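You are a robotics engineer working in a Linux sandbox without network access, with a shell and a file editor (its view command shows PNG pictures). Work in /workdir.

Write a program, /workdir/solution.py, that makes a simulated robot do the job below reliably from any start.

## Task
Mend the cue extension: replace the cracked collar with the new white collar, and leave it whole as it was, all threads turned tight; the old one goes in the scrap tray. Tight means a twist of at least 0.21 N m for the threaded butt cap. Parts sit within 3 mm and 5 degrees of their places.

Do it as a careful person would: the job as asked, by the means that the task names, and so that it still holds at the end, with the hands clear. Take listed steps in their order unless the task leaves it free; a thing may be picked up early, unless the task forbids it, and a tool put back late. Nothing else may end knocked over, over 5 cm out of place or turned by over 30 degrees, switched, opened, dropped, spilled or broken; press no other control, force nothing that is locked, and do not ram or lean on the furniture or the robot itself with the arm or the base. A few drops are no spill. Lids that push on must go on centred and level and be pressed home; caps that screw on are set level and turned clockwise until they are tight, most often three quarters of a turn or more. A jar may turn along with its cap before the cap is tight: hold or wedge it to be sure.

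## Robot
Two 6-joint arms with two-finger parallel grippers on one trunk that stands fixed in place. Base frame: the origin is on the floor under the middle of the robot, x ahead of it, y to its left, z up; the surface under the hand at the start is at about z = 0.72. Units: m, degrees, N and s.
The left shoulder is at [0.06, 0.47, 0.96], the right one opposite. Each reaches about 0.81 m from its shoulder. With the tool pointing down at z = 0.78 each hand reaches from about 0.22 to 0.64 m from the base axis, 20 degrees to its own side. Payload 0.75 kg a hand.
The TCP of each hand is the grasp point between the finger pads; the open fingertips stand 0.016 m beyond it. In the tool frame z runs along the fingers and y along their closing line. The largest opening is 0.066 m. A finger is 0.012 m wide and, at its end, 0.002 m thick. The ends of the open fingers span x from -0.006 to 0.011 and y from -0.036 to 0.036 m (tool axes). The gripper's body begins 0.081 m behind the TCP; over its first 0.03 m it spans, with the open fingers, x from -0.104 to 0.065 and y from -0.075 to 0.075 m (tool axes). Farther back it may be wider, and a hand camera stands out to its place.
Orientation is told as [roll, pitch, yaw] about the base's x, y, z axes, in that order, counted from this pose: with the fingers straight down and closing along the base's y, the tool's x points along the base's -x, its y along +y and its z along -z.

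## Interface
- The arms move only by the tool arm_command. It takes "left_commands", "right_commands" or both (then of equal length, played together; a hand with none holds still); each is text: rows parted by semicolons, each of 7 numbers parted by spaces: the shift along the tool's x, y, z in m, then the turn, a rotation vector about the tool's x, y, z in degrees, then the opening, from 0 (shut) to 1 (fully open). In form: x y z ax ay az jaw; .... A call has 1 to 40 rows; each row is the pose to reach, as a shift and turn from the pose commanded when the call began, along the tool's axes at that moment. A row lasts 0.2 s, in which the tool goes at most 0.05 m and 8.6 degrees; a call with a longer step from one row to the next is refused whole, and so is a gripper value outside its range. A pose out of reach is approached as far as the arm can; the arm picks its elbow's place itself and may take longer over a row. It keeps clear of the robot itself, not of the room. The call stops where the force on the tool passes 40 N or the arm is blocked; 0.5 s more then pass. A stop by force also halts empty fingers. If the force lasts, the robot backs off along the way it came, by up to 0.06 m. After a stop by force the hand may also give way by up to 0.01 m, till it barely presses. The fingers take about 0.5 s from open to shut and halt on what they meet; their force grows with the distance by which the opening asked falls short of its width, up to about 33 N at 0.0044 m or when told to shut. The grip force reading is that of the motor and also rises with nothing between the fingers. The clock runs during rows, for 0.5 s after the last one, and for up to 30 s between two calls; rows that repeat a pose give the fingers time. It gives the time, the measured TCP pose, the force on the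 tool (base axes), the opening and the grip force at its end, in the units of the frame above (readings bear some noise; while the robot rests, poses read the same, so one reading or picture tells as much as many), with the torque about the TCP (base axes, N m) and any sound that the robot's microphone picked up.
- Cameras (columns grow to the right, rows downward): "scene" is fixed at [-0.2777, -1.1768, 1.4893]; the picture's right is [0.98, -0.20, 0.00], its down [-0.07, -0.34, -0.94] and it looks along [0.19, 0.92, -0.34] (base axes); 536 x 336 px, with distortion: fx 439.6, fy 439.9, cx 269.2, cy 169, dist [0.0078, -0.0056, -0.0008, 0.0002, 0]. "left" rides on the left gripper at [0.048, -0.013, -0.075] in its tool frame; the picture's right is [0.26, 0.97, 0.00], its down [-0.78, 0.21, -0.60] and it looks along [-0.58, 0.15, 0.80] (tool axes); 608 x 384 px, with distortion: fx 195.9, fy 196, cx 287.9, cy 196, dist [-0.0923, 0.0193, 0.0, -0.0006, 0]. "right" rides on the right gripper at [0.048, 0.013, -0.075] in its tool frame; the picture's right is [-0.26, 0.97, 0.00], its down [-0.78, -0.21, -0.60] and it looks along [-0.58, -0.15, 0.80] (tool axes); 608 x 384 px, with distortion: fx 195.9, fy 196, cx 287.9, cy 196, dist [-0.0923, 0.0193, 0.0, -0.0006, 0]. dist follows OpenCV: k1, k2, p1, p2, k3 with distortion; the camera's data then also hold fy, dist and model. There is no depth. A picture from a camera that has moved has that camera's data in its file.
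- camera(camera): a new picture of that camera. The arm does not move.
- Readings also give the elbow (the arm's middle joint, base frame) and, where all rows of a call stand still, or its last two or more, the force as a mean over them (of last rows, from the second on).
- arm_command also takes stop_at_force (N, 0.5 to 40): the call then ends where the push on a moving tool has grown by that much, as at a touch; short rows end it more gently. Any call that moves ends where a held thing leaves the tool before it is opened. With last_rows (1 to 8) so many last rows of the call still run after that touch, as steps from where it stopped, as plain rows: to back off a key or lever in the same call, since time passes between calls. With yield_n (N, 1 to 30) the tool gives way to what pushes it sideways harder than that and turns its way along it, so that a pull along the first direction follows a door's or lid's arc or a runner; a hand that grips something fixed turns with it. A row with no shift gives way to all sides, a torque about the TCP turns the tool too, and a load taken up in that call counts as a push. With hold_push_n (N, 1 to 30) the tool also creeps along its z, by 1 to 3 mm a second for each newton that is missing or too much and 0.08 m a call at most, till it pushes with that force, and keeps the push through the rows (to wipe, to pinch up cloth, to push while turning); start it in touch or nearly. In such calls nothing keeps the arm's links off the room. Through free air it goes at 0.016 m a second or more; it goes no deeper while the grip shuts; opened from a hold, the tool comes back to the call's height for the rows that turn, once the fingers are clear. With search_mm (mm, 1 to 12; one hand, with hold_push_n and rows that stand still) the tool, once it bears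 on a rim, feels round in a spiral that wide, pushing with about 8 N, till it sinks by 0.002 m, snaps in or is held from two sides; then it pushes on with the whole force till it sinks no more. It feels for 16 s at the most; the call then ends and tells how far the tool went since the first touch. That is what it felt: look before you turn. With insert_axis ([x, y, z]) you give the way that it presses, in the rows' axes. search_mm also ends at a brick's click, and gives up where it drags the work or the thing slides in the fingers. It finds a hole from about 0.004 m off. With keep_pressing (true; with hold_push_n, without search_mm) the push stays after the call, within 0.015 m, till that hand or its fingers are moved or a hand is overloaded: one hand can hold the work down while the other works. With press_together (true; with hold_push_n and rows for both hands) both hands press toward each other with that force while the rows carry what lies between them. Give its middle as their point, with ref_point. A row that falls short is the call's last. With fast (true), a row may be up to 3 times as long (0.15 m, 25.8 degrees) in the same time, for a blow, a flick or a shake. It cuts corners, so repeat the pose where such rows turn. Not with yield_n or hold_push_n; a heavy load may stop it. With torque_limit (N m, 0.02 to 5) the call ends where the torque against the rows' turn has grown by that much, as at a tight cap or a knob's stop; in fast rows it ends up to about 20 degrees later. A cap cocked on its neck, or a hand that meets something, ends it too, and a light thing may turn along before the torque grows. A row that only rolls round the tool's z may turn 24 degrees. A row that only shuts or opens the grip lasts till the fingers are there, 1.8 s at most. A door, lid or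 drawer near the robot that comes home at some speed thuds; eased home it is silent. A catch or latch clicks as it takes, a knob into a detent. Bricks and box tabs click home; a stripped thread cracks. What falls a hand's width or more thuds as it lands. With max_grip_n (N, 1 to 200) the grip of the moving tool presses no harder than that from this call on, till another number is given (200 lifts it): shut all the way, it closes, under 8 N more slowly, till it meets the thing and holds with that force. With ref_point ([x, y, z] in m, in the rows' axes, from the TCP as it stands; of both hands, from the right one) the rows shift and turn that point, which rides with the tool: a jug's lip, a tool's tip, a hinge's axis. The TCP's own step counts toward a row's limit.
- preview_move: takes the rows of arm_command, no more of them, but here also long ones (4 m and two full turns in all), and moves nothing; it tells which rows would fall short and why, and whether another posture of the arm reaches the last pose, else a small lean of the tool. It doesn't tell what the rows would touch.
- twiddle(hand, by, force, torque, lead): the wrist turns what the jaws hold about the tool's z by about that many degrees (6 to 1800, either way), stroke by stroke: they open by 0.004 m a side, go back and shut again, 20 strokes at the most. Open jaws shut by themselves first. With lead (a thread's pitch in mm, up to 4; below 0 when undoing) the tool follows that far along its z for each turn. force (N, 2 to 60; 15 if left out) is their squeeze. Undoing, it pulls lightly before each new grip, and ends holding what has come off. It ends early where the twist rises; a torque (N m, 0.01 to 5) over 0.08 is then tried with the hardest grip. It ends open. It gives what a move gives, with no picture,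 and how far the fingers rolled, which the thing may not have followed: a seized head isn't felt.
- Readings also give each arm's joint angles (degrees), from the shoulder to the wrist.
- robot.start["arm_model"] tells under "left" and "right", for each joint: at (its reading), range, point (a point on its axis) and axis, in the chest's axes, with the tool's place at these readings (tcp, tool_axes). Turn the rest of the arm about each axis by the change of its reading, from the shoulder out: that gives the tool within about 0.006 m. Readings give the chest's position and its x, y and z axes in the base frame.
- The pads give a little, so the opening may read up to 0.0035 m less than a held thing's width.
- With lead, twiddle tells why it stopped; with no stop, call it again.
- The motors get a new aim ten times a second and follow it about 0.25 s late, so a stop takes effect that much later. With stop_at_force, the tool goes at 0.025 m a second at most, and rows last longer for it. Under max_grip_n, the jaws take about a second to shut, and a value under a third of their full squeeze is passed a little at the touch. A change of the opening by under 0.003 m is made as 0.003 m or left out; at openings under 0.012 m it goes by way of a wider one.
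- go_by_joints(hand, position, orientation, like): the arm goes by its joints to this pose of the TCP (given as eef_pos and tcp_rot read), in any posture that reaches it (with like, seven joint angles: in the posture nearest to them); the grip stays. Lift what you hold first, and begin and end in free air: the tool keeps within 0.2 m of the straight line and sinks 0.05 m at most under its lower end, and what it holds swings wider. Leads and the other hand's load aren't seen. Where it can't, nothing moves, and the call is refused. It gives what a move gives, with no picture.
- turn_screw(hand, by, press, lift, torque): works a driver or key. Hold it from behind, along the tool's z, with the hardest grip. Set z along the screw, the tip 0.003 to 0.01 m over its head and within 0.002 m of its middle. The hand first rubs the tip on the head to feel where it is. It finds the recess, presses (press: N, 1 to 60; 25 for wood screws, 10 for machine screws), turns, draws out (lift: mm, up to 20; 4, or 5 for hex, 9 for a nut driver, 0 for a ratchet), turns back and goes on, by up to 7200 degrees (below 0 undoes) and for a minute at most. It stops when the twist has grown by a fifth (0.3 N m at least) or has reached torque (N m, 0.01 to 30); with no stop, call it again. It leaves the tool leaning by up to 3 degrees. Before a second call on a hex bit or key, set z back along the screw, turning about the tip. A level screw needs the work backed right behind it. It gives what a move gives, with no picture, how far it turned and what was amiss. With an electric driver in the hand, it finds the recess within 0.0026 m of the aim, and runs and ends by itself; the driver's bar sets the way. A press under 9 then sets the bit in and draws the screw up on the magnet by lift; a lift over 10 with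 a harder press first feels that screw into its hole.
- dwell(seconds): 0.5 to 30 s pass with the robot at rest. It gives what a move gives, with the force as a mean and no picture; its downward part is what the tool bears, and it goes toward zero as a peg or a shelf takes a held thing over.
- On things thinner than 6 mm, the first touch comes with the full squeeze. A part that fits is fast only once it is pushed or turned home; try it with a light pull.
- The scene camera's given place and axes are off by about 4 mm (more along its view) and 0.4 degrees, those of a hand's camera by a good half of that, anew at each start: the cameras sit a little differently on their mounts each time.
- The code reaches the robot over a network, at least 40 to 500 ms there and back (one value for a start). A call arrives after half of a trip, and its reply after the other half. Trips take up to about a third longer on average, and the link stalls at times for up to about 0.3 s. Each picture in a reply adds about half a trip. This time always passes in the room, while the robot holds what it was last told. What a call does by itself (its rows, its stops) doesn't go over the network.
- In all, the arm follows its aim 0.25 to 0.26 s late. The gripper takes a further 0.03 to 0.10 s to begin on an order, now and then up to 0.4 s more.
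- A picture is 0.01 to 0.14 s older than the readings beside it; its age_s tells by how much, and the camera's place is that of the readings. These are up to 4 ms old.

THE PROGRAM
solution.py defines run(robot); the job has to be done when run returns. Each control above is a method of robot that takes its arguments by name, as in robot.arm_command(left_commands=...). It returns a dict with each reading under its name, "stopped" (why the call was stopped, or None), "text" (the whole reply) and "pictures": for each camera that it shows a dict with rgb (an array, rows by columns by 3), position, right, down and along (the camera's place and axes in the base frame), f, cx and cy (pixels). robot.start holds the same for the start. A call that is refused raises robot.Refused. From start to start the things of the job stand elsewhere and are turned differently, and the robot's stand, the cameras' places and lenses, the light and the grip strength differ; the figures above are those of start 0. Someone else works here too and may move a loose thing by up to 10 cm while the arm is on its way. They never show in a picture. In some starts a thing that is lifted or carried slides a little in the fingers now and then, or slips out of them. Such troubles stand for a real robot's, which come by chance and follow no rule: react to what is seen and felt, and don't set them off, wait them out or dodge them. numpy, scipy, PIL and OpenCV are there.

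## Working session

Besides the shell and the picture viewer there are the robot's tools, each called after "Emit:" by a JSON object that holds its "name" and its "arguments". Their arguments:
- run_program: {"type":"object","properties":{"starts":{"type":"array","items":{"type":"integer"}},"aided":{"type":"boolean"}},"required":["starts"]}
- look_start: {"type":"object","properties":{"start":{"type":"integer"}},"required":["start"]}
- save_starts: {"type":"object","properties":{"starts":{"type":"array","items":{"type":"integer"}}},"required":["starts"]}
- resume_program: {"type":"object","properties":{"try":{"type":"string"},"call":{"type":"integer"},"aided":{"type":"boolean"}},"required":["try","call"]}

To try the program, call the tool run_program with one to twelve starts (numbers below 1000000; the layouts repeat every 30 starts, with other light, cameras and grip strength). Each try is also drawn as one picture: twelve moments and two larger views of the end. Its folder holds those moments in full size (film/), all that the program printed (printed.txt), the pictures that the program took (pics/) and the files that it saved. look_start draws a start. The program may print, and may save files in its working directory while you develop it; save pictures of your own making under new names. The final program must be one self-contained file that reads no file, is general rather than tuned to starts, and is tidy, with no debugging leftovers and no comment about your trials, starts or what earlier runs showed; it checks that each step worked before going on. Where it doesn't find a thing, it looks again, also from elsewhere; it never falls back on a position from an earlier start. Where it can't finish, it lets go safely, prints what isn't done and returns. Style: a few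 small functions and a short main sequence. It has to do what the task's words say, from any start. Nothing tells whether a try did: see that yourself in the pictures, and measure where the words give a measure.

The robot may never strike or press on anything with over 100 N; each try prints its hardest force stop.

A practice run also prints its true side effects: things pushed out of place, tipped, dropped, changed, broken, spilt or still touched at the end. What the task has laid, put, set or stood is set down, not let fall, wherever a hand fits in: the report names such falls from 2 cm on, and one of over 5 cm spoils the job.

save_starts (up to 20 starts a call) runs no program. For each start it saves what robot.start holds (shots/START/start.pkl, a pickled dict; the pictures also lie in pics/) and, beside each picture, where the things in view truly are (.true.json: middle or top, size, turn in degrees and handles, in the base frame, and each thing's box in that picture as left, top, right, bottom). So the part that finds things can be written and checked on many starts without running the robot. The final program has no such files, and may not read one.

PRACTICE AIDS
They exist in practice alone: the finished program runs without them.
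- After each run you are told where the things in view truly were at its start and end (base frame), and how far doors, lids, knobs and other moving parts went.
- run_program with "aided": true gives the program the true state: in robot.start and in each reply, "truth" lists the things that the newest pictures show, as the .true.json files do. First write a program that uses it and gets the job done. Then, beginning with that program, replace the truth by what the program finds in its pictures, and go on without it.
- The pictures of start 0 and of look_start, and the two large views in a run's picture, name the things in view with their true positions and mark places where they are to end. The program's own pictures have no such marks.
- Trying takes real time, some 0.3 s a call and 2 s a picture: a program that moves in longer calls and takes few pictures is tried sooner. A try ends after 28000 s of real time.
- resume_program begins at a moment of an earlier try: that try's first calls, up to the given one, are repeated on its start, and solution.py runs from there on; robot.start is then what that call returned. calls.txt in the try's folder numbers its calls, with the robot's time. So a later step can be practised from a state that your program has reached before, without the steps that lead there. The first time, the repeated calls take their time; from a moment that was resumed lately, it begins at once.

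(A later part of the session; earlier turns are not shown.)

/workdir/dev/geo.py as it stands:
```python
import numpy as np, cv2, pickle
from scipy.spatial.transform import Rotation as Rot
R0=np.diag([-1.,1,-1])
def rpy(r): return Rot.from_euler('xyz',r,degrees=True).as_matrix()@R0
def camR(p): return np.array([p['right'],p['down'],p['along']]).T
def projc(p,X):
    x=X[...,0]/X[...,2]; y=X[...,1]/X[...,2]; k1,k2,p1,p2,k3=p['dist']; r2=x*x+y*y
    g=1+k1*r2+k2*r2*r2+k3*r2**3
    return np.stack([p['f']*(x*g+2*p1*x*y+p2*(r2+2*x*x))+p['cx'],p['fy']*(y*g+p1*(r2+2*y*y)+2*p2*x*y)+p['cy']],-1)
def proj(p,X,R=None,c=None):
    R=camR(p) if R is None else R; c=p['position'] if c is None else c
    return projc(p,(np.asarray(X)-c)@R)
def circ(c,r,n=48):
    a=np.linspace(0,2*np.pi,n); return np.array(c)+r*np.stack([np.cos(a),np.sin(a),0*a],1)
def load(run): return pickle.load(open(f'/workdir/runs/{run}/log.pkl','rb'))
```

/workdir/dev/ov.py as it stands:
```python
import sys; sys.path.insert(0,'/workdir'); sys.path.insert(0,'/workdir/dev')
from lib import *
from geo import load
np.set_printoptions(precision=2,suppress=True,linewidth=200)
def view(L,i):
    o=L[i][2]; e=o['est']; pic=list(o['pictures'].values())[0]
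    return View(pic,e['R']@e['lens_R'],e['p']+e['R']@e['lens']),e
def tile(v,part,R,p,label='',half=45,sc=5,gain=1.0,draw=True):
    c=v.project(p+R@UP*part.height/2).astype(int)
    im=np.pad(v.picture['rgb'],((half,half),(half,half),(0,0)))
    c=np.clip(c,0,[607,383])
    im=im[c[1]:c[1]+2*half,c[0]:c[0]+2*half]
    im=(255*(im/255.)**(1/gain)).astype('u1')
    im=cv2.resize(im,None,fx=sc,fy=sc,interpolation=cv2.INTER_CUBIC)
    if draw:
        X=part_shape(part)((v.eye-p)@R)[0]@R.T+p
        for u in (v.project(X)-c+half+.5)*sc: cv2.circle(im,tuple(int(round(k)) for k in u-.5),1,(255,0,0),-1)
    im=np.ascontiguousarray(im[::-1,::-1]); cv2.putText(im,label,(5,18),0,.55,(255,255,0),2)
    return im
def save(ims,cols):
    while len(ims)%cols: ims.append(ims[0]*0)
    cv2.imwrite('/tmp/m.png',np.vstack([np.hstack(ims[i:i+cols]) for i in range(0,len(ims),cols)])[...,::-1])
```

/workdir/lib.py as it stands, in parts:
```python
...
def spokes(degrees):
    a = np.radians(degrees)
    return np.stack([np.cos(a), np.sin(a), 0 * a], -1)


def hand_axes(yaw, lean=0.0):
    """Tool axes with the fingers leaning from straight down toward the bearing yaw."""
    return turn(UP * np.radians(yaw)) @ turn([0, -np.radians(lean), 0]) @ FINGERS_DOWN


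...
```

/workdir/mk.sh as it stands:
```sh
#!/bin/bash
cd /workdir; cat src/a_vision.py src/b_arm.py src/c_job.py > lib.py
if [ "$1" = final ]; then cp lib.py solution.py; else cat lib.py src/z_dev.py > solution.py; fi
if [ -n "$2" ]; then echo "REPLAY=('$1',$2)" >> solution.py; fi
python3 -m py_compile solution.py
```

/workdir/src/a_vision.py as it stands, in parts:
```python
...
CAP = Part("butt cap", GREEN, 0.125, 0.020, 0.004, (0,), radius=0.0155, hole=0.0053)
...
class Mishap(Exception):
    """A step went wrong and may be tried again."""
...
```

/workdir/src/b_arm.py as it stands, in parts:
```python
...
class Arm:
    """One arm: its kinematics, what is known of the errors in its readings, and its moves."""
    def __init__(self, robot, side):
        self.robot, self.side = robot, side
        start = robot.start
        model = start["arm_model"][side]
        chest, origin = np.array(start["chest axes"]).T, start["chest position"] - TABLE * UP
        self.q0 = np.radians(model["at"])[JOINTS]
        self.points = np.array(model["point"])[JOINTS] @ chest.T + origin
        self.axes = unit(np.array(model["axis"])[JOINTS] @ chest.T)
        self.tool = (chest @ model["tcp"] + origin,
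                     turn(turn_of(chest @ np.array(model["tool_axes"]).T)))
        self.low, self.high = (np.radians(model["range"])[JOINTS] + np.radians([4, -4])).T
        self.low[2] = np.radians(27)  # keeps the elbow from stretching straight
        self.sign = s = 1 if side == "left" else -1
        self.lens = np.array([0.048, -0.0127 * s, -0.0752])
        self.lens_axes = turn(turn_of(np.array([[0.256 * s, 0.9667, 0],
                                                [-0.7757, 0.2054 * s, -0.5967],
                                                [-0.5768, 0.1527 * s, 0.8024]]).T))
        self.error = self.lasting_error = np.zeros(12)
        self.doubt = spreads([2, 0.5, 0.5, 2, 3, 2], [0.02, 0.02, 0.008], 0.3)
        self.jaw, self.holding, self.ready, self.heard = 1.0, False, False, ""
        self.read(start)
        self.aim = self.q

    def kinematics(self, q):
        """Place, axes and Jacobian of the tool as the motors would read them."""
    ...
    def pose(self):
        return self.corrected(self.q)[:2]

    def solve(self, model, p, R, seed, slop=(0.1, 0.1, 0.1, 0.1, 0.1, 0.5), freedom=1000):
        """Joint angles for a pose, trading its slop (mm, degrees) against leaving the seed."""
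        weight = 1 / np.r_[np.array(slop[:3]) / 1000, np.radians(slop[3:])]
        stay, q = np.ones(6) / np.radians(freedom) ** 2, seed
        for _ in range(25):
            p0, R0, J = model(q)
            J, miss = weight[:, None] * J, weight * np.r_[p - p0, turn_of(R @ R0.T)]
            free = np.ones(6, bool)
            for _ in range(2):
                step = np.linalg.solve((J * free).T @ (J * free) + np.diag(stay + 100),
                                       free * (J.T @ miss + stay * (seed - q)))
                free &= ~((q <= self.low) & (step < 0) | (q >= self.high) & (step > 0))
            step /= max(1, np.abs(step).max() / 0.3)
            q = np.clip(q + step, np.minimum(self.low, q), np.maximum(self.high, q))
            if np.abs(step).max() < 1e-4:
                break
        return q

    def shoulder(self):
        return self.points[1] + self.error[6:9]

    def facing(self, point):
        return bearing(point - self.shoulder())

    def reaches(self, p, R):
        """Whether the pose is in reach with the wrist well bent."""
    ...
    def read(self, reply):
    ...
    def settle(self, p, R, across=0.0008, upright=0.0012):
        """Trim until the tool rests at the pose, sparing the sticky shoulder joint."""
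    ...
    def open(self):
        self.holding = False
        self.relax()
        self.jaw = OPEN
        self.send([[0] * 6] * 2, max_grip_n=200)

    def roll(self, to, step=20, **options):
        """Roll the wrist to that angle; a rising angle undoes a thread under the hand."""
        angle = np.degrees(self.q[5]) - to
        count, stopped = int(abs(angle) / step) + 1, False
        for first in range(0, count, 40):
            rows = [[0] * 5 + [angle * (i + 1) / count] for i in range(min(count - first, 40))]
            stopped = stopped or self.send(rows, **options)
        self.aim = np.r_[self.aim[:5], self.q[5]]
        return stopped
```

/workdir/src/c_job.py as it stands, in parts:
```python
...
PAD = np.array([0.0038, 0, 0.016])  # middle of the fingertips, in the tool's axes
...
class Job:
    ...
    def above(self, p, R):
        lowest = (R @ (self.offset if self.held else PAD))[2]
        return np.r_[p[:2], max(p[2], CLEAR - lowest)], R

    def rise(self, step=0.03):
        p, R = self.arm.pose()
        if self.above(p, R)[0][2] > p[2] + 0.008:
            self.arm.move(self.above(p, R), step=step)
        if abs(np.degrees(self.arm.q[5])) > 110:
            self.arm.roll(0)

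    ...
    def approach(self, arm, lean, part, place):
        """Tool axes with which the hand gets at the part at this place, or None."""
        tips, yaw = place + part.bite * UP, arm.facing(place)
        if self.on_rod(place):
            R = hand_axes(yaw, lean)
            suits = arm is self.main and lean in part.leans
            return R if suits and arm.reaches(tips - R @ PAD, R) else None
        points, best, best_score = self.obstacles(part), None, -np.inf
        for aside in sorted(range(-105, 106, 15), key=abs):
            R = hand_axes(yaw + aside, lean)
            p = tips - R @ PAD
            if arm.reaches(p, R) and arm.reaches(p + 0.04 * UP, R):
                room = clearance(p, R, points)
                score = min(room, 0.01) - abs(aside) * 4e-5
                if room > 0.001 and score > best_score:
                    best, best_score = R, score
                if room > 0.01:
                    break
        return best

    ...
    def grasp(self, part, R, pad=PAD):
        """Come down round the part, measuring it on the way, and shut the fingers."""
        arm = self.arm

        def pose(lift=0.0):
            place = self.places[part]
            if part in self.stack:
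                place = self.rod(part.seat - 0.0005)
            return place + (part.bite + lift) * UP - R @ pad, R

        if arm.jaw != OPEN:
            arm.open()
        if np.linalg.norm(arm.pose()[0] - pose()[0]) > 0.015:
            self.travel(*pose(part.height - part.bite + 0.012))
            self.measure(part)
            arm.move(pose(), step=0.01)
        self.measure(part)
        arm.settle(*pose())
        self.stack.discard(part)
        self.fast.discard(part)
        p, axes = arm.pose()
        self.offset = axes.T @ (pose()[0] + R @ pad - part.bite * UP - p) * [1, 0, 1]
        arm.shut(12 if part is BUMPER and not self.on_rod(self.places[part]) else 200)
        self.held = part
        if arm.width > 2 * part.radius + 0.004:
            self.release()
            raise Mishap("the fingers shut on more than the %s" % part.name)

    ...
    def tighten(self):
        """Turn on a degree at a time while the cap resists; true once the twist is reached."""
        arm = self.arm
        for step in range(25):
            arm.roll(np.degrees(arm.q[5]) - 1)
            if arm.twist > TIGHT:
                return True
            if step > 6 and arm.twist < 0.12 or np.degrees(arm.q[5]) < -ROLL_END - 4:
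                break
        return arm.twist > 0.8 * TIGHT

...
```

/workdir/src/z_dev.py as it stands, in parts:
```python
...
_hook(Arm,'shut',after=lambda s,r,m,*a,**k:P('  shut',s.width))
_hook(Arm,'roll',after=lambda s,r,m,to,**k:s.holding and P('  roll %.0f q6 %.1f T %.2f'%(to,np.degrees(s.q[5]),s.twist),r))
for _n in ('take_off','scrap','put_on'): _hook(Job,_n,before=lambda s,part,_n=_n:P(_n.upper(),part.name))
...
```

Emit:
{"name": "run_program", "arguments": {"starts": [30,45,53,59], "aided": true}}

```text
start 30: the program ran to its end; ended at 169 s after 145 calls; force stops 0; side effects: none; picture: runs/012_start30/film.png
truly, at the start (base frame, m): white collar middle [0.306, 0.049, 0.729], turned 108.0 degrees; silver trim ring middle [0.415, -0.04, 0.788], turned -90.0 degrees; red wooden sleeve middle [0.415, -0.04, 0.807], turned -90.0 degrees; brass balance weight middle [0.415, -0.04, 0.828], turned -90.0 degrees; blue inlay ring middle [0.415, -0.04, 0.84], turned -90.0 degrees; threaded butt cap middle [0.415, -0.04, 0.855], turned -90.0 degrees; push-on bumper middle [0.415, -0.04, 0.876], turned -90.0 degrees; cracked collar middle [0.415, -0.04, 0.774], turned -90.0 degrees; scrap tray top [0.455, -0.2, 0.724], turned -90.0 degrees; cue extension leaflet middle [0.619, -0.035, 0.853], turned -91.0 degrees; red tape gun middle [0.364, 0.365, 0.749], turned 0.0 degrees; orange scrap tray middle [0.455, -0.2, 0.732], turned -90.0 degrees
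truly, at the end (base frame, m): white collar middle [0.306, 0.049, 0.729], turned 108.0 degrees; silver trim ring middle [0.415, -0.04, 0.788], turned -90.0 degrees; red wooden sleeve middle [0.415, -0.04, 0.807], turned -90.0 degrees; brass balance weight middle [0.415, -0.04, 0.828], turned -90.0 degrees; blue inlay ring middle [0.415, -0.04, 0.84], turned -90.0 degrees; threaded butt cap middle [0.415, -0.04, 0.855], turned -88.0 degrees; push-on bumper middle [0.326, -0.132, 0.729], turned -88.0 degrees; cracked collar middle [0.415, -0.04, 0.774], turned -90.0 degrees; scrap tray top [0.455, -0.2, 0.724], turned -90.0 degrees; red tape gun middle [0.364, 0.365, 0.749], turned 0.0 degrees; orange scrap tray middle [0.455, -0.2, 0.732], turned -90.0 degrees; brown carton back bottom flap middle [0.316, 0.59, 0.731], turned to 0.0 degrees (shut 90.0, open 0.0); brown carton back wall middle [0.405, 0.59, 0.731], turned to 178.0 degrees (shut 90.0, open 0.0)
truly, parts that move: brown carton right bottom flap turns from 90 (shut) to 0 (open) degrees: -0 at the start, -0 to -0 on the way, -0 at the end; brown carton back bottom flap turns from 90 (shut) to 0 (open) degrees: 0 at the start, 0 to 0 on the way, 0 at the end; brown carton right wall turns from 90 (shut) to 0 (open) degrees: 2 at the start, 2 to 2 on the way, 2 at the end; brown carton back wall turns from 90 (shut) to 0 (open) degrees: 178 at the start, 178 to 178 on the way, 178 at the end
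 21.01] q [ 49.  48.  52.   3.  81. 174.]
#71   roll 160 q6 174.3 T 0.03 False
#72   press z 145.5 [-0.23 -0.2  -8.86] F -17.7
#76  measure [404.06 -39.7  123.41] 0.91 0.80  TRUE [415. -40. 125.] t0
#78   settle x2 [-0.77  0.03 -0.07]
#79   shut 0.0296
#79  grasped [ 0.44  0.   19.92] q [ 49.  48.  53.   3.  80. 174.]
#80   roll 160 q6 174.2 T 0.12 False
#81   press z 142.5 [-0.18 -0.1  -8.82] F -18.8
#85  measure [403.98 -39.46 123.47] 0.86 0.80  TRUE [415. -40. 125.] t0
#85   settle x0 [-0.17 -0.12 -0.79]
#86   shut 0.0296
#86  grasped [ 0.2   0.   19.21] q [ 49.  48.  52.   3.  80. 174.]
#87   roll 160 q6 174.2 T 0.22 False
#88   press z 143.0 [-0.32 -0.25 -8.75] F -18.5
#92  measure [404.16 -39.62 123.55] 0.90 0.80  TRUE [415. -40. 125.] t0
#94   settle x2 [ 0.5  -0.27 -0.3 ]
#95   shut 0.0296
#95  grasped [-0.13 -0.   19.7 ] q [ 49.  48.  53.   3.  81. 174.]
#96   roll 160 q6 174.3 T 0.12 False
#97   press z 143.7 [-0.27 -0.2  -8.78] F -13.5
#101  measure [404.   -39.66 123.22] 0.91 0.79  TRUE [415. -40. 125.] t0
#102   settle x1 [-0.49 -0.34  1.  ]
#103   shut 0.0296
#103  grasped [ 0.58  0.   21.  ] q [ 49.  48.  52.   3.  81. 174.]
#104   roll 160 q6 174.3 T 0.14 False
#105   press z 144.2 [-0.22 -0.23 -8.83] F -16.9
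#109  measure [404.13 -40.22 124.15] 0.88 0.64  TRUE [415. -40. 125.] t0
#115   settle x6 [-0.67 -0.01 -0.19]
#116   shut 0.0296
#116  grasped [ 0.42  0.   19.81] q [ 49.  48.  52.   3.  81. 174.]
#117   roll 160 q6 174.2 T 0.15 False
#118   press z 144.1 [-0.31 -0.14 -8.8 ] F -21.0
#122  measure [403.97 -39.54 123.49] 0.91 0.82  TRUE [415. -40. 125.] t0
#122   settle x0 [0.23 0.35 0.9 ]
#123   shut 0.0296
#123  grasped [-0.41  0.   20.9 ] q [ 49.  48.  52.   3.  81. 174.]
#124   roll 160 q6 174.2 T 0.13 False
#125   press z 144.9 [-0.26 -0.18 -8.81] F -18.4
#129  measure [404.11 -39.5  123.4 ] 0.91 0.77  TRUE [415. -40. 125.] t0
#137   settle x8 [-0.46  0.56  1.46]
#138   shut 0.0296
#138  grasped [-0.19  0.   21.46] q [ 49.  48.  52.   3.  81. 174.]
#139   roll 160 q6 174.3 T 0.14 False
#140   press z 145.5 [-0.07 -0.05 -8.79] F -13.7
Stopped: the butt cap does not come off. Not done: take off the butt cap; take off the blue ring; take off the brass weight; take off the red sleeve; take off the silver ring; scrap the cracked collar; put on the white collar; put on the silver ring; put on the red sleeve; put on the brass weight; put on the blue ring; put on the butt cap; put on the bumper.
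#145   FAR z 335.5 [-6.    2.31  5.47] F 3.0

start 45: the program ran to its end; ended at 229 s after 174 calls; force stops 0; side effects: none; picture: runs/012_start45/film.png
truly, at the start (base frame, m): white collar middle [0.323, 0.131, 0.729], turned -164.0 degrees; silver trim ring middle [0.415, -0.04, 0.788], turned -90.0 degrees; red wooden sleeve middle [0.415, -0.04, 0.807], turned -90.0 degrees; brass balance weight middle [0.415, -0.04, 0.828], turned -90.0 degrees; blue inlay ring middle [0.415, -0.04, 0.84], turned -90.0 degrees; threaded butt cap middle [0.415, -0.04, 0.855], turned -90.0 degrees; push-on bumper middle [0.415, -0.04, 0.876], turned -90.0 degrees; cracked collar middle [0.415, -0.04, 0.774], turned -90.0 degrees; scrap tray top [0.455, -0.2, 0.724], turned -90.0 degrees; red tape gun middle [0.364, 0.365, 0.749], turned 0.0 degrees; orange scrap tray middle [0.455, -0.2, 0.732], turned -90.0 degrees; cue extension leaflet middle [0.674, 0.018, 0.853], turned -97.0 degrees
truly, at the end (base frame, m): silver trim ring middle [0.415, -0.04, 0.788], turned -90.0 degrees; red wooden sleeve middle [0.415, -0.04, 0.807], turned -90.0 degrees; brass balance weight middle [0.415, -0.04, 0.828], turned -90.0 degrees; blue inlay ring middle [0.415, -0.04, 0.84], turned -90.0 degrees; threaded butt cap middle [0.415, -0.04, 0.855], turned -90.0 degrees; push-on bumper middle [0.317, -0.115, 0.729], turned -87.0 degrees; cracked collar middle [0.415, -0.04, 0.774], turned -90.0 degrees; scrap tray top [0.455, -0.2, 0.724], turned -90.0 degrees; red tape gun middle [0.364, 0.365, 0.749], turned 0.0 degrees; orange scrap tray middle [0.455, -0.2, 0.732], turned -90.0 degrees; brown carton back bottom flap middle [0.316, 0.59, 0.731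], turned to 0.0 degrees (shut 90.0, open 0.0); brown carton back wall middle [0.405, 0.59, 0.731], turned to 178.0 degrees (shut 90.0, open 0.0)
truly, parts that move: brown carton right bottom flap turns from 90 (shut) to 0 (open) degrees: -0 at the start, -0 to -0 on the way, -0 at the end; brown carton back bottom flap turns from 90 (shut) to 0 (open) degrees: 0 at the start, 0 to 0 on the way, 0 at the end; brown carton right wall turns from 90 (shut) to 0 (open) degrees: 2 at the start, 2 to 2 on the way, 2 at the end; brown carton back wall turns from 90 (shut) to 0 (open) degrees: 178 at the start, 178 to 178 on the way, 178 at the end
 0.0295
#81  grasped [-0.2  -0.   20.28] q [ 48.  47.  54.   5.  79. 175.]
#82   roll 160 q6 175.4 T 0.04 False
#83   press z 143.6 [-0.37 -0.13 -8.74] F -15.9
#87  measure [395.15 -37.33 122.74] 1.00 0.80  TRUE [415. -40. 125.] t0
#93   settle x6 [ 0.7  -0.26 -0.08]
#94   shut 0.0297
#94  grasped [-0.19 -0.   19.92] q [ 48.  47.  53.   5.  80. 175.]
#95   roll 160 q6 175.3 T 0.07 False
#96   press z 142.9 [-0.49 -0.18 -8.84] F -20.7
#100  measure [395.22 -37.67 123.  ] 0.95 0.91  TRUE [415. -40. 125.] t0
#108   settle x8 [ 1.94 -0.31  1.06]
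#109   shut 0.0297
#109  grasped [-1.11 -0.   21.05] q [ 48.  47.  53.   5.  80. 175.]
#110   roll 160 q6 175.4 T 0.00 False
#111   press z 144.0 [-0.38 -0.19 -8.72] F -20.9
#115  measure [395.23 -37.3  122.98] 0.95 0.75  TRUE [415. -40. 125.] t0
#122   settle x7 [-0.03 -0.28  0.27]
#123   shut 0.0297
#123  grasped [ 0.29 -0.   20.27] q [ 48.  47.  54.   5.  80. 175.]
#124   roll 160 q6 175.1 T 0.07 False
#125   press z 143.7 [-0.17  0.01 -8.6 ] F -11.5
#129  measure [395.1  -36.84 123.21] 0.87 0.86  TRUE [415. -40. 125.] t0
#134   settle x5 [-0.4   0.07  0.18]
#135   shut 0.0297
#135  grasped [ 0.11  0.   20.19] q [ 48.  47.  54.   5.  79. 175.]
#136   roll 160 q6 175.4 T 0.07 False
#137   press z 143.4 [-0.42  0.12 -8.83] F -22.3
#141  measure [395.76 -36.75 125.66] 0.95 0.48  TRUE [415. -40. 125.] t0
#143   settle x2 [-0.12  0.21  0.54]
#144   shut 0.0295
#144  grasped [-0.23  0.   20.54] q [ 48.  47.  53.   5.  80. 175.]
#145   roll 160 q6 175.3 T 0.02 False
#146   press z 146.4 [-0.38 -0.12 -8.62] F -23.2
#150  measure [395.24 -37.49 122.63] 0.95 0.79  TRUE [415. -40. 125.] t0
#152   settle x2 [-0.21  0.69  0.21]
#153   shut 0.0297
#153  grasped [-0.43  0.   20.21] q [ 48.  47.  54.   5.  80. 175.]
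#154   roll 160 q6 175.3 T 0.11 False
#155   press z 142.7 [-0.32 -0.12 -8.83] F -18.4
#159  measure [395.13 -37.3  122.85] 0.91 0.77  TRUE [415. -40. 125.] t0
#166   settle x7 [0.56 0.05 0.19]
#167   shut 0.0297
#167  grasped [-0.42 -0.   20.19] q [ 48.  47.  54.   5.  80. 175.]
#168   roll 160 q6 175.1 T 0.04 False
#169   press z 143.1 [-0.37  0.04 -8.82] F -17.5
Stopped: the butt cap does not come off. Not done: take off the butt cap; take off the blue ring; take off the brass weight; take off the red sleeve; take off the silver ring; scrap the cracked collar; put on the white collar; put on the silver ring; put on the red sleeve; put on the brass weight; put on the blue ring; put on the butt cap; put on the bumper.

start 53: the program ran to its end; ended at 69 s after 50 calls; force stops 0; side effects: none; picture: runs/012_start53/film.png
truly, at the start (base frame, m): white collar middle [0.49, 0.213, 0.729], turned 5.0 degrees; silver trim ring middle [0.515, 0.11, 0.788], turned -90.0 degrees; red wooden sleeve middle [0.515, 0.11, 0.807], turned -90.0 degrees; brass balance weight middle [0.515, 0.11, 0.828], turned -90.0 degrees; blue inlay ring middle [0.515, 0.11, 0.84], turned -90.0 degrees; threaded butt cap middle [0.515, 0.11, 0.855], turned -90.0 degrees; push-on bumper middle [0.515, 0.11, 0.876], turned -90.0 degrees; cracked collar middle [0.515, 0.11, 0.774], turned -90.0 degrees; scrap tray top [0.555, -0.05, 0.724], turned -90.0 degrees; orange scrap tray middle [0.555, -0.05, 0.732], turned -90.0 degrees; red tape gun middle [0.464, 0.515, 0.749], turned 0.0 degrees
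truly, at the end (base frame, m): white collar middle [0.49, 0.213, 0.729], turned 5.0 degrees; silver trim ring middle [0.515, 0.11, 0.788], turned -90.0 degrees; red wooden sleeve middle [0.515, 0.11, 0.807], turned -90.0 degrees; brass balance weight middle [0.515, 0.11, 0.828], turned -90.0 degrees; blue inlay ring middle [0.515, 0.11, 0.84], turned -90.0 degrees; threaded butt cap middle [0.515, 0.11, 0.855], turned -90.0 degrees; cracked collar middle [0.515, 0.11, 0.774], turned -90.0 degrees; scrap tray top [0.555, -0.05, 0.724], turned -90.0 degrees; red tape gun middle [0.464, 0.515, 0.749], turned 0.0 degrees
#3   FAR z 290.5 [-1.72  1.55 -9.48] F -4.3
#4 vise (array([514.28, 134.01,  -0.  ]), np.float64(-0.7011726682725496))
#4 calibrate left lean 0.0
#6 lens left True [ 45.49 -11.82 -73.9 ]
#7 vise (array([511.94, 128.55,  -0.  ]), np.float64(-1.0848857150086162))
#8   jump [-4.05 16.99  4.21] [-3.76 -0.95  0.1 ]
#10   jump [ 1.48 -0.88 -3.25] [-0.17  0.32 -0.03]
#10   vise share 0.51
#14  spot None 0.56 0.41  TRUE [490. 213.   0.] t0
#16  spot None 0.61 0.45  TRUE [490. 213.   0.] t0
#18  spot [487.16 230.32   0.  ] 0.96 0.80  TRUE [490. 213.   0.] t0
#20  spot [489.85 230.95  -0.  ] 1.00 0.75  TRUE [490. 213.   0.] t0
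#22  tray [548. -24.   0.] -90.0
#22 TAKE_OFF bumper
#24  spot [511.94 128.55 145.  ] 1.00 0.85  TRUE [515. 110. 147.] t0
#27  measure [512.03 128.53 146.71] 1.00 0.90  TRUE [515. 110. 147.] t0
#29  measure [511.73 128.65 146.9 ] 1.00 0.93  TRUE [515. 110. 147.] t0
#31   settle x2 [ 0.45  0.65 -1.13]
#32   shut 0.0271
#32  grasped [ 4.17 -0.   17.42] q [39. 47. 52. -3. 75. -0.]
  #33 HEARD pop
#34  hold [ 4.26  0.01 17.81] lean 10.0 0.82 at [511.91 128.72 170.12]  TRUE [515. 110. 171.] t0
#34 park left lean 10.0
#36  hold [ 4.31 -0.08 17.59] lean 10.0 0.78 at [412.21 203.85 184.61]  TRUE [413. 183. 186.] t1
#40   press z 21.3 [-0.44  0.47  0.2 ] F 3.9
#41   press z 16.9 [-0.61  0.59 -0.22] F 4.7
#42   press z 16.8 [-0.27  0.44  3.68] F 14.5
#44 TAKE_OFF bumper
#47  spot [412.16 204.28  -0.  ] 1.00 1.00  TRUE [412. 185.   0.] t0
#47 TAKE_OFF butt cap
#49  spot [511.94 128.55 124.  ] 0.95 0.86  TRUE [515. 110. 125.] t0
Stopped: no hand can get at the butt cap. Not done: take off the butt cap; take off the blue ring; take off the brass weight; take off the red sleeve; take off the silver ring; scrap the cracked collar; put on the white collar; put on the silver ring; put on the red sleeve; put on the brass weight; put on the blue ring; put on the butt cap; put on the bumper.

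start 59: the program ran to its end; ended at 169 s after 162 calls; force stops 0; side effects: none; picture: runs/012_start59/film.png
truly, at the start (base frame, m): white collar middle [0.52, -0.217, 0.729], turned 74.0 degrees; silver trim ring middle [0.477, -0.18, 0.788], turned -135.0 degrees; red wooden sleeve middle [0.477, -0.18, 0.807], turned -135.0 degrees; brass balance weight middle [0.477, -0.18, 0.828], turned -135.0 degrees; blue inlay ring middle [0.477, -0.18, 0.84], turned -135.0 degrees; threaded butt cap middle [0.477, -0.18, 0.855], turned -135.0 degrees; push-on bumper middle [0.477, -0.18, 0.876], turned -135.0 degrees; cracked collar middle [0.477, -0.18, 0.774], turned -135.0 degrees; scrap tray top [0.416, -0.098, 0.724], turned -144.0 degrees; orange scrap tray middle [0.416, -0.098, 0.732], turned -144.0 degrees
truly, at the end (base frame, m): white collar middle [0.52, -0.217, 0.729], turned 74.0 degrees; silver trim ring middle [0.477, -0.18, 0.788], turned -135.0 degrees; red wooden sleeve middle [0.477, -0.18, 0.807], turned -135.0 degrees; brass balance weight middle [0.477, -0.18, 0.828], turned -135.0 degrees; blue inlay ring middle [0.477, -0.18, 0.84], turned -135.0 degrees; threaded butt cap middle [0.477, -0.18, 0.855], turned -131.0 degrees; push-on bumper middle [0.364, -0.234, 0.729], turned -133.0 degrees; cracked collar middle [0.477, -0.18, 0.774], turned -135.0 degrees; scrap tray top [0.416, -0.098, 0.724], turned -144.0 degrees; orange scrap tray middle [0.416, -0.098, 0.732], turned -144.0 degrees
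False
#80   press z 142.4 [-0.22 -0.03 -8.91] F -14.9
#84  measure [ 465.38 -183.72  122.61] 0.87 0.80  TRUE [ 477. -180.  125.] t0
#87   settle x3 [-0.07 -0.77  0.51]
#88   shut 0.0306
#88  grasped [ 0.59 -0.   20.51] q [ 33.  37.  72.   3.  73. 174.]
#89   roll 160 q6 174.2 T 0.21 False
#90   press z 143.8 [-0.36  0.01 -8.66] F -16.9
#94  measure [ 465.48 -183.76  122.59] 0.92 0.82  TRUE [ 477. -180.  125.] t0
#98   settle x4 [0.71 0.2  0.67]
#99   shut 0.0306
#99  grasped [-0.68 -0.   20.67] q [ 33.  37.  72.   3.  72. 174.]
#100   roll 160 q6 174.2 T 0.13 False
#101   press z 143.4 [-0.27 -0.02 -8.83] F -22.7
#105  measure [ 465.32 -183.77  122.61] 0.90 0.79  TRUE [ 477. -180.  125.] t0
#110   settle x5 [-0.37  0.56  1.14]
#111   shut 0.0306
#111  grasped [-0.01  0.   21.14] q [ 33.  37.  72.   2.  73. 174.]
#112   roll 160 q6 174.2 T 0.20 False
#113   press z 143.9 [-0.04  0.06 -8.94] F -15.8
#117  measure [ 465.32 -183.73  122.61] 0.91 0.86  TRUE [ 477. -180.  125.] t0
#122   settle x5 [-0.37  0.34  0.71]
#123   shut 0.0306
#123  grasped [ 0.04  0.   20.71] q [ 33.  37.  73.   3.  72. 174.]
#124   roll 160 q6 174.2 T 0.23 False
#125   press z 144.0 [-0.39 -0.24 -8.43] F -16.7
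#129   vise share 0.56
#129  measure [ 465.35 -183.66  122.33] 0.95 0.86  TRUE [ 477. -180.  125.] t0
#132   settle x3 [ 0.11 -0.28  0.53]
#133   shut 0.0306
#133  grasped [ 0.19 -0.   20.53] q [ 33.  37.  72.   2.  73. 174.]
#134   roll 160 q6 174.2 T 0.16 False
#135   press z 142.9 [-0.19  0.01 -8.95] F -16.2
#139  measure [ 465.46 -183.62  122.75] 0.91 0.86  TRUE [ 477. -180.  125.] t0
#143   settle x4 [ 0.19 -0.15  0.04]
#144   shut 0.0306
#144  grasped [-0.12 -0.   20.04] q [ 33.  37.  72.   2.  72. 174.]
#145   roll 160 q6 174.1 T 0.21 False
#146   press z 144.0 [-0.56 -0.03 -8.17] F -18.0
#150  measure [ 465.15 -183.47  122.7 ] 0.90 0.86  TRUE [ 477. -180.  125.] t0
#154   settle x4 [ 0.16 -0.13  0.75]
#155   shut 0.0306
#155  grasped [-0.03 -0.   20.75] q [ 33.  37.  72.   3.  72. 174.]
#156   roll 160 q6 174.2 T 0.21 False
#157   press z 143.5 [-0.28  0.04 -8.92] F -21.1
Stopped: the butt cap does not come off. Not done: take off the butt cap; take off the blue ring; take off the brass weight; take off the red sleeve; take off the silver ring; scrap the cracked collar; put on the white collar; put on the silver ring; put on the red sleeve; put on the brass weight; put on the blue ring; put on the butt cap; put on the bumper.
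#162   FAR z 337.1 [-4.    2.46  7.1 ] F 1.9
```

```bash
cd /workdir; python3 - <<'E'
import sys; sys.path.insert(0,'/workdir/dev')
from ov import *
L=load('012_start53')
class Rb: start=L[0][2]
for s in ('left','right'):
    a=Arm(Rb,s); print(s,a.axes@a.tool[1][:,2],np.degrees(a.low),np.degrees(a.high)); print(a.points*1e3); print(np.array(Rb.start['arm_model'][s]['range']))
a=Arm(Rb,'left')
for off in (0,0.005,0.01,0.015):
  for z in (0.145,0.165,0.195):
    rod=np.array([.515,.11,z]); yaw=a.facing(rod); R=hand_axes(yaw); p=rod+off*spokes(np.array(yaw))
    a.low[2]=0
    q=a.solve(a.kinematics,p,R,np.radians([40,45,50,0,80,0])); 
    print(off,z,np.degrees(q),(a.kinematics(q)[0]-p)*1e3,np.linalg.norm(p-.2*R[:,2]-a.shoulder()),a.reaches(p,R))
for i in (29,49):
    e=L[i][2]['est']; print(e['p'],L[i-1][2]['left_eef_pos'])
E
grep -n "spot\|lens\|vise" runs/012_start{30,45,59}/printed.txt | cut -c1-150 | head -70
```

```text
left [ 1.   -0.   -0.   -0.04  0.   -1.  ] [-171. -100.   27. -171. -101. -171.] [171.  66. 174. 171. 122. 171.]
[[ 60.2 469.9 192.1]
 [ 60.2 469.9 240.2]
 [132.8 407.9 530.8]
 [284.6 278.2 520.2]
 [360.5 213.3 514.9]
 [359.2 214.1 410.1]]
[[-175.  175.]
 [-104.   70.]
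 [   0.    0.]
 [   2.  178.]
 [-175.  175.]
 [-105.  126.]
 [-175.  175.]]
right [-1.   -0.   -0.   -0.12 -0.    1.  ] [-171. -100.   27. -171. -101. -171.] [171.  66. 174. 171. 122. 171.]
[[  60.2 -470.1  192.2]
 [  60.2 -470.1  240.2]
 [ 170.  -318.6  482.1]
 [ 286.8 -157.5  502.8]
 [ 345.1  -77.   513.2]
 [ 344.2  -78.3  408.5]]
[[-175.  175.]
 [-104.   70.]
 [   0.    0.]
 [   2.  178.]
 [-175.  175.]
 [-105.  126.]
 [-175.  175.]]
0 0.145 [38.35 55.3  37.99 -0.   86.76 -0.04] [-0.  0. -0.] 0.5893675338869626 True
0 0.165 [38.35 55.08 34.61 -0.   90.37 -0.04] [-0.  0. -0.] 0.593250444584747 True
0 0.195 [38.35 56.17 26.75 -0.   97.14 -0.04] [-0.  0. -0.] 0.6002783437706212 False
0.005 0.145 [38.35 57.56 33.62 -0.   88.89 -0.04] [-0.  0. -0.] 0.5942885161482299 True
0.005 0.165 [38.35 57.71 29.49 -0.   92.85 -0.04] [-0.  0. -0.] 0.5981394824166558 False
0.005 0.195 [ 38.35  61.23  16.78  -0.   102.05  -0.04] [-0.  0. -0.] 0.6051106018123174 False
0.01 0.145 [38.35 60.34 28.16 -0.   91.56 -0.04] [-0.  0. -0.] 0.5992108066877047 False
0.01 0.165 [38.35 61.41 22.22 -0.   96.43 -0.04] [-0.  0. -0.] 0.603030339909469 False
0.01 0.195 [ 38.35  62.24  14.79  -0.   101.91  -0.05] [-0.49  0.39 -0.13] 0.6099455638426513 False
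0.015 0.145 [38.35 64.59 19.75 -0.   95.72 -0.04] [-0.  0. -0.] 0.6041343735271107 False
0.015 0.165 [ 38.35  66.    13.07  -0.   100.4   -0.05] [-0.13  0.1  -0.03] 0.6079229731446202 False
0.015 0.195 [ 38.35  66.     0.    -0.   110.15  -0.04] [-7.14  5.65 35.52] 0.6147831660650726 False
[0.51 0.13 0.17] [0.5175, 0.1136, 0.8866]
[0.51 0.13 0.19] [0.5186, 0.112, 0.9112]
runs/012_start30/printed.txt:2:#4 vise (array([413.19, -40.52,   0.  ]), np.float64(-0.04048336820954222))
runs/012_start30/printed.txt:5:#7 lens right True [ 51.56  14.32 -74.9 ]
runs/012_start30/printed.txt:6:#8 vise (array([404.47, -39.64,   0.  ]), np.float64(1.7462740496607267))
runs/012_start30/printed.txt:10:#15  spot [294.66  45.46  -0.  ] 0.95 0.89  TRUE [306.  49.   0.] t0
runs/012_start30/printed.txt:11:#17  spot [294.92  49.26   0.  ] 1.00 0.70  TRUE [306.  49.   0.] t0
runs/012_start30/printed.txt:15:#21  spot [404.47 -39.64 145.  ] 1.00 0.95  TRUE [415. -40. 147.] t0
runs/012_start30/printed.txt:28:#42  spot [ 316.06 -133.66   -0.  ] 1.00 1.00  TRUE [ 326. -132.    0.] t0
runs/012_start30/printed.txt:30:#44  spot [404.47 -38.94 124.  ] 0.98 0.84  TRUE [415. -40. 125.] t0
runs/012_start45/printed.txt:2:#4 vise (array([406.63, -49.65,   0.  ]), np.float64(-0.6430672705250975))
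runs/012_start45/printed.txt:5:#7 lens right False [ 48.   12.7 -75.2]
runs/012_start45/printed.txt:6:#8 vise (array([395.81, -37.71,   0.  ]), np.float64(-5.039134743364375))
runs/012_start45/printed.txt:8:#11 lens right True [ 46.78   9.38 -72.25]
runs/012_start45/printed.txt:11:#16  spot [316.76 137.73  -0.  ] 0.95 0.84  TRUE [323. 131.   0.] t0
runs/012_start45/printed.txt:12:#18  spot [312.54 139.74  -0.  ] 0.89 0.79  TRUE [323. 131.   0.] t0
runs/012_start45/printed.txt:16:#22  spot [395.81 -37.71 144.  ] 1.00 0.95  TRUE [415. -40. 147.] t0
runs/012_start45/printed.txt:31:#51  spot [ 293.21 -107.08   -0.  ] 1.00 1.00  TRUE [ 317. -115.    0.] t0
runs/012_start45/printed.txt:33:#53  spot [396.51 -38.41 122.  ] 0.89 0.84  TRUE [415. -40. 125.] t0
runs/012_start59/printed.txt:2:#4 vise None
runs/012_start59/printed.txt:4:#7 vise (array([ 469.09, -184.91,   -0.  ]), np.float64(-43.26614305005993))
runs/012_start59/printed.txt:6:#9 lens right True [ 49.34  12.72 -75.24]
runs/012_start59/printed.txt:7:#10 vise (array([ 465.62, -183.55,   -0.  ]), np.float64(-43.72655914392779))
runs/012_start59/printed.txt:11:#17  spot [ 512.9  -219.88   -0.  ] 0.91 0.73  TRUE [ 520. -217.    0.] t0
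runs/012_start59/printed.txt:12:#19  spot [ 511.08 -218.55    0.  ] 1.00 0.73  TRUE [ 520. -217.    0.] t0
runs/012_start59/printed.txt:15:#23  spot [ 465.62 -183.55  144.  ] 1.00 0.93  TRUE [ 477. -180.  147.] t0
runs/012_start59/printed.txt:19:#31  spot [ 465.62 -183.55  144.  ] 1.00 0.90  TRUE [ 477. -180.  147.] t0
runs/012_start59/printed.txt:32:#50  spot [ 352.39 -241.38   -0.  ] 1.00 1.00  TRUE [ 364. -234.    0.] t0
runs/012_start59/printed.txt:34:#52  spot [ 465.62 -182.85  123.  ] 0.95 0.86  TRUE [ 477. -180.  125.] t0
runs/012_start59/printed.txt:42:#65   vise share 0.58
runs/012_start59/printed.txt:79:#129   vise share 0.56
```

```bash
cd /workdir; cat > dev/ed.py <<'E'
def sub(f,a,b,n=1):
    s=open(f).read(); assert s.count(a)>=1,(f,a)
    if n==1: assert s.count(a)==1,(f,a,s.count(a))
    open(f,'w').write(s.replace(a,b))
A,B,C,D=['/workdir/src/'+n for n in ('a_vision.py','b_arm.py','c_job.py','z_dev.py')]
E
python3 - <<'E'
import sys; sys.path.insert(0,'/workdir/dev')
from ed import *
sub(B,"angle = np.degrees(self.q[5]) - to","angle = self.wrist() - to")
sub(B,'''    def solve(self''','''    def wrist(self):
        """The wrist's roll in degrees, counter-clockwise as seen from above."""
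        return self.sign * np.degrees(self.q[5])

    def solve(self''')
sub(B,"Roll the wrist to that angle; a rising angle undoes a thread under the hand.","Roll the wrist to that angle; true if a torque limit ended it.")
sub(B,"np.radians(27)","np.radians(22)")
sub(C,"abs(np.degrees(self.arm.q[5])) > 110","abs(self.arm.wrist()) > 110")
sub(C,"np.degrees(arm.q[5])","arm.wrist()",2)
sub(C,"return R if suits and arm.reaches(tips - R @ PAD, R) else None","return R if suits and (part is CAP or arm.reaches(tips - R @ PAD, R)) else None")
sub(C,"        arm.settle(*pose())\n","        arm.settle(*pose())\n        if np.linalg.norm(arm.pose()[0] - pose()[0]) > 0.004:\n            raise Mishap(\"the hand does not get to the %s\" % part.name)\n")
sub(D,"np.degrees(s.q[5]),s.twist","s.wrist(),s.twist")
E
./mk.sh
```

```text
(no output)
```

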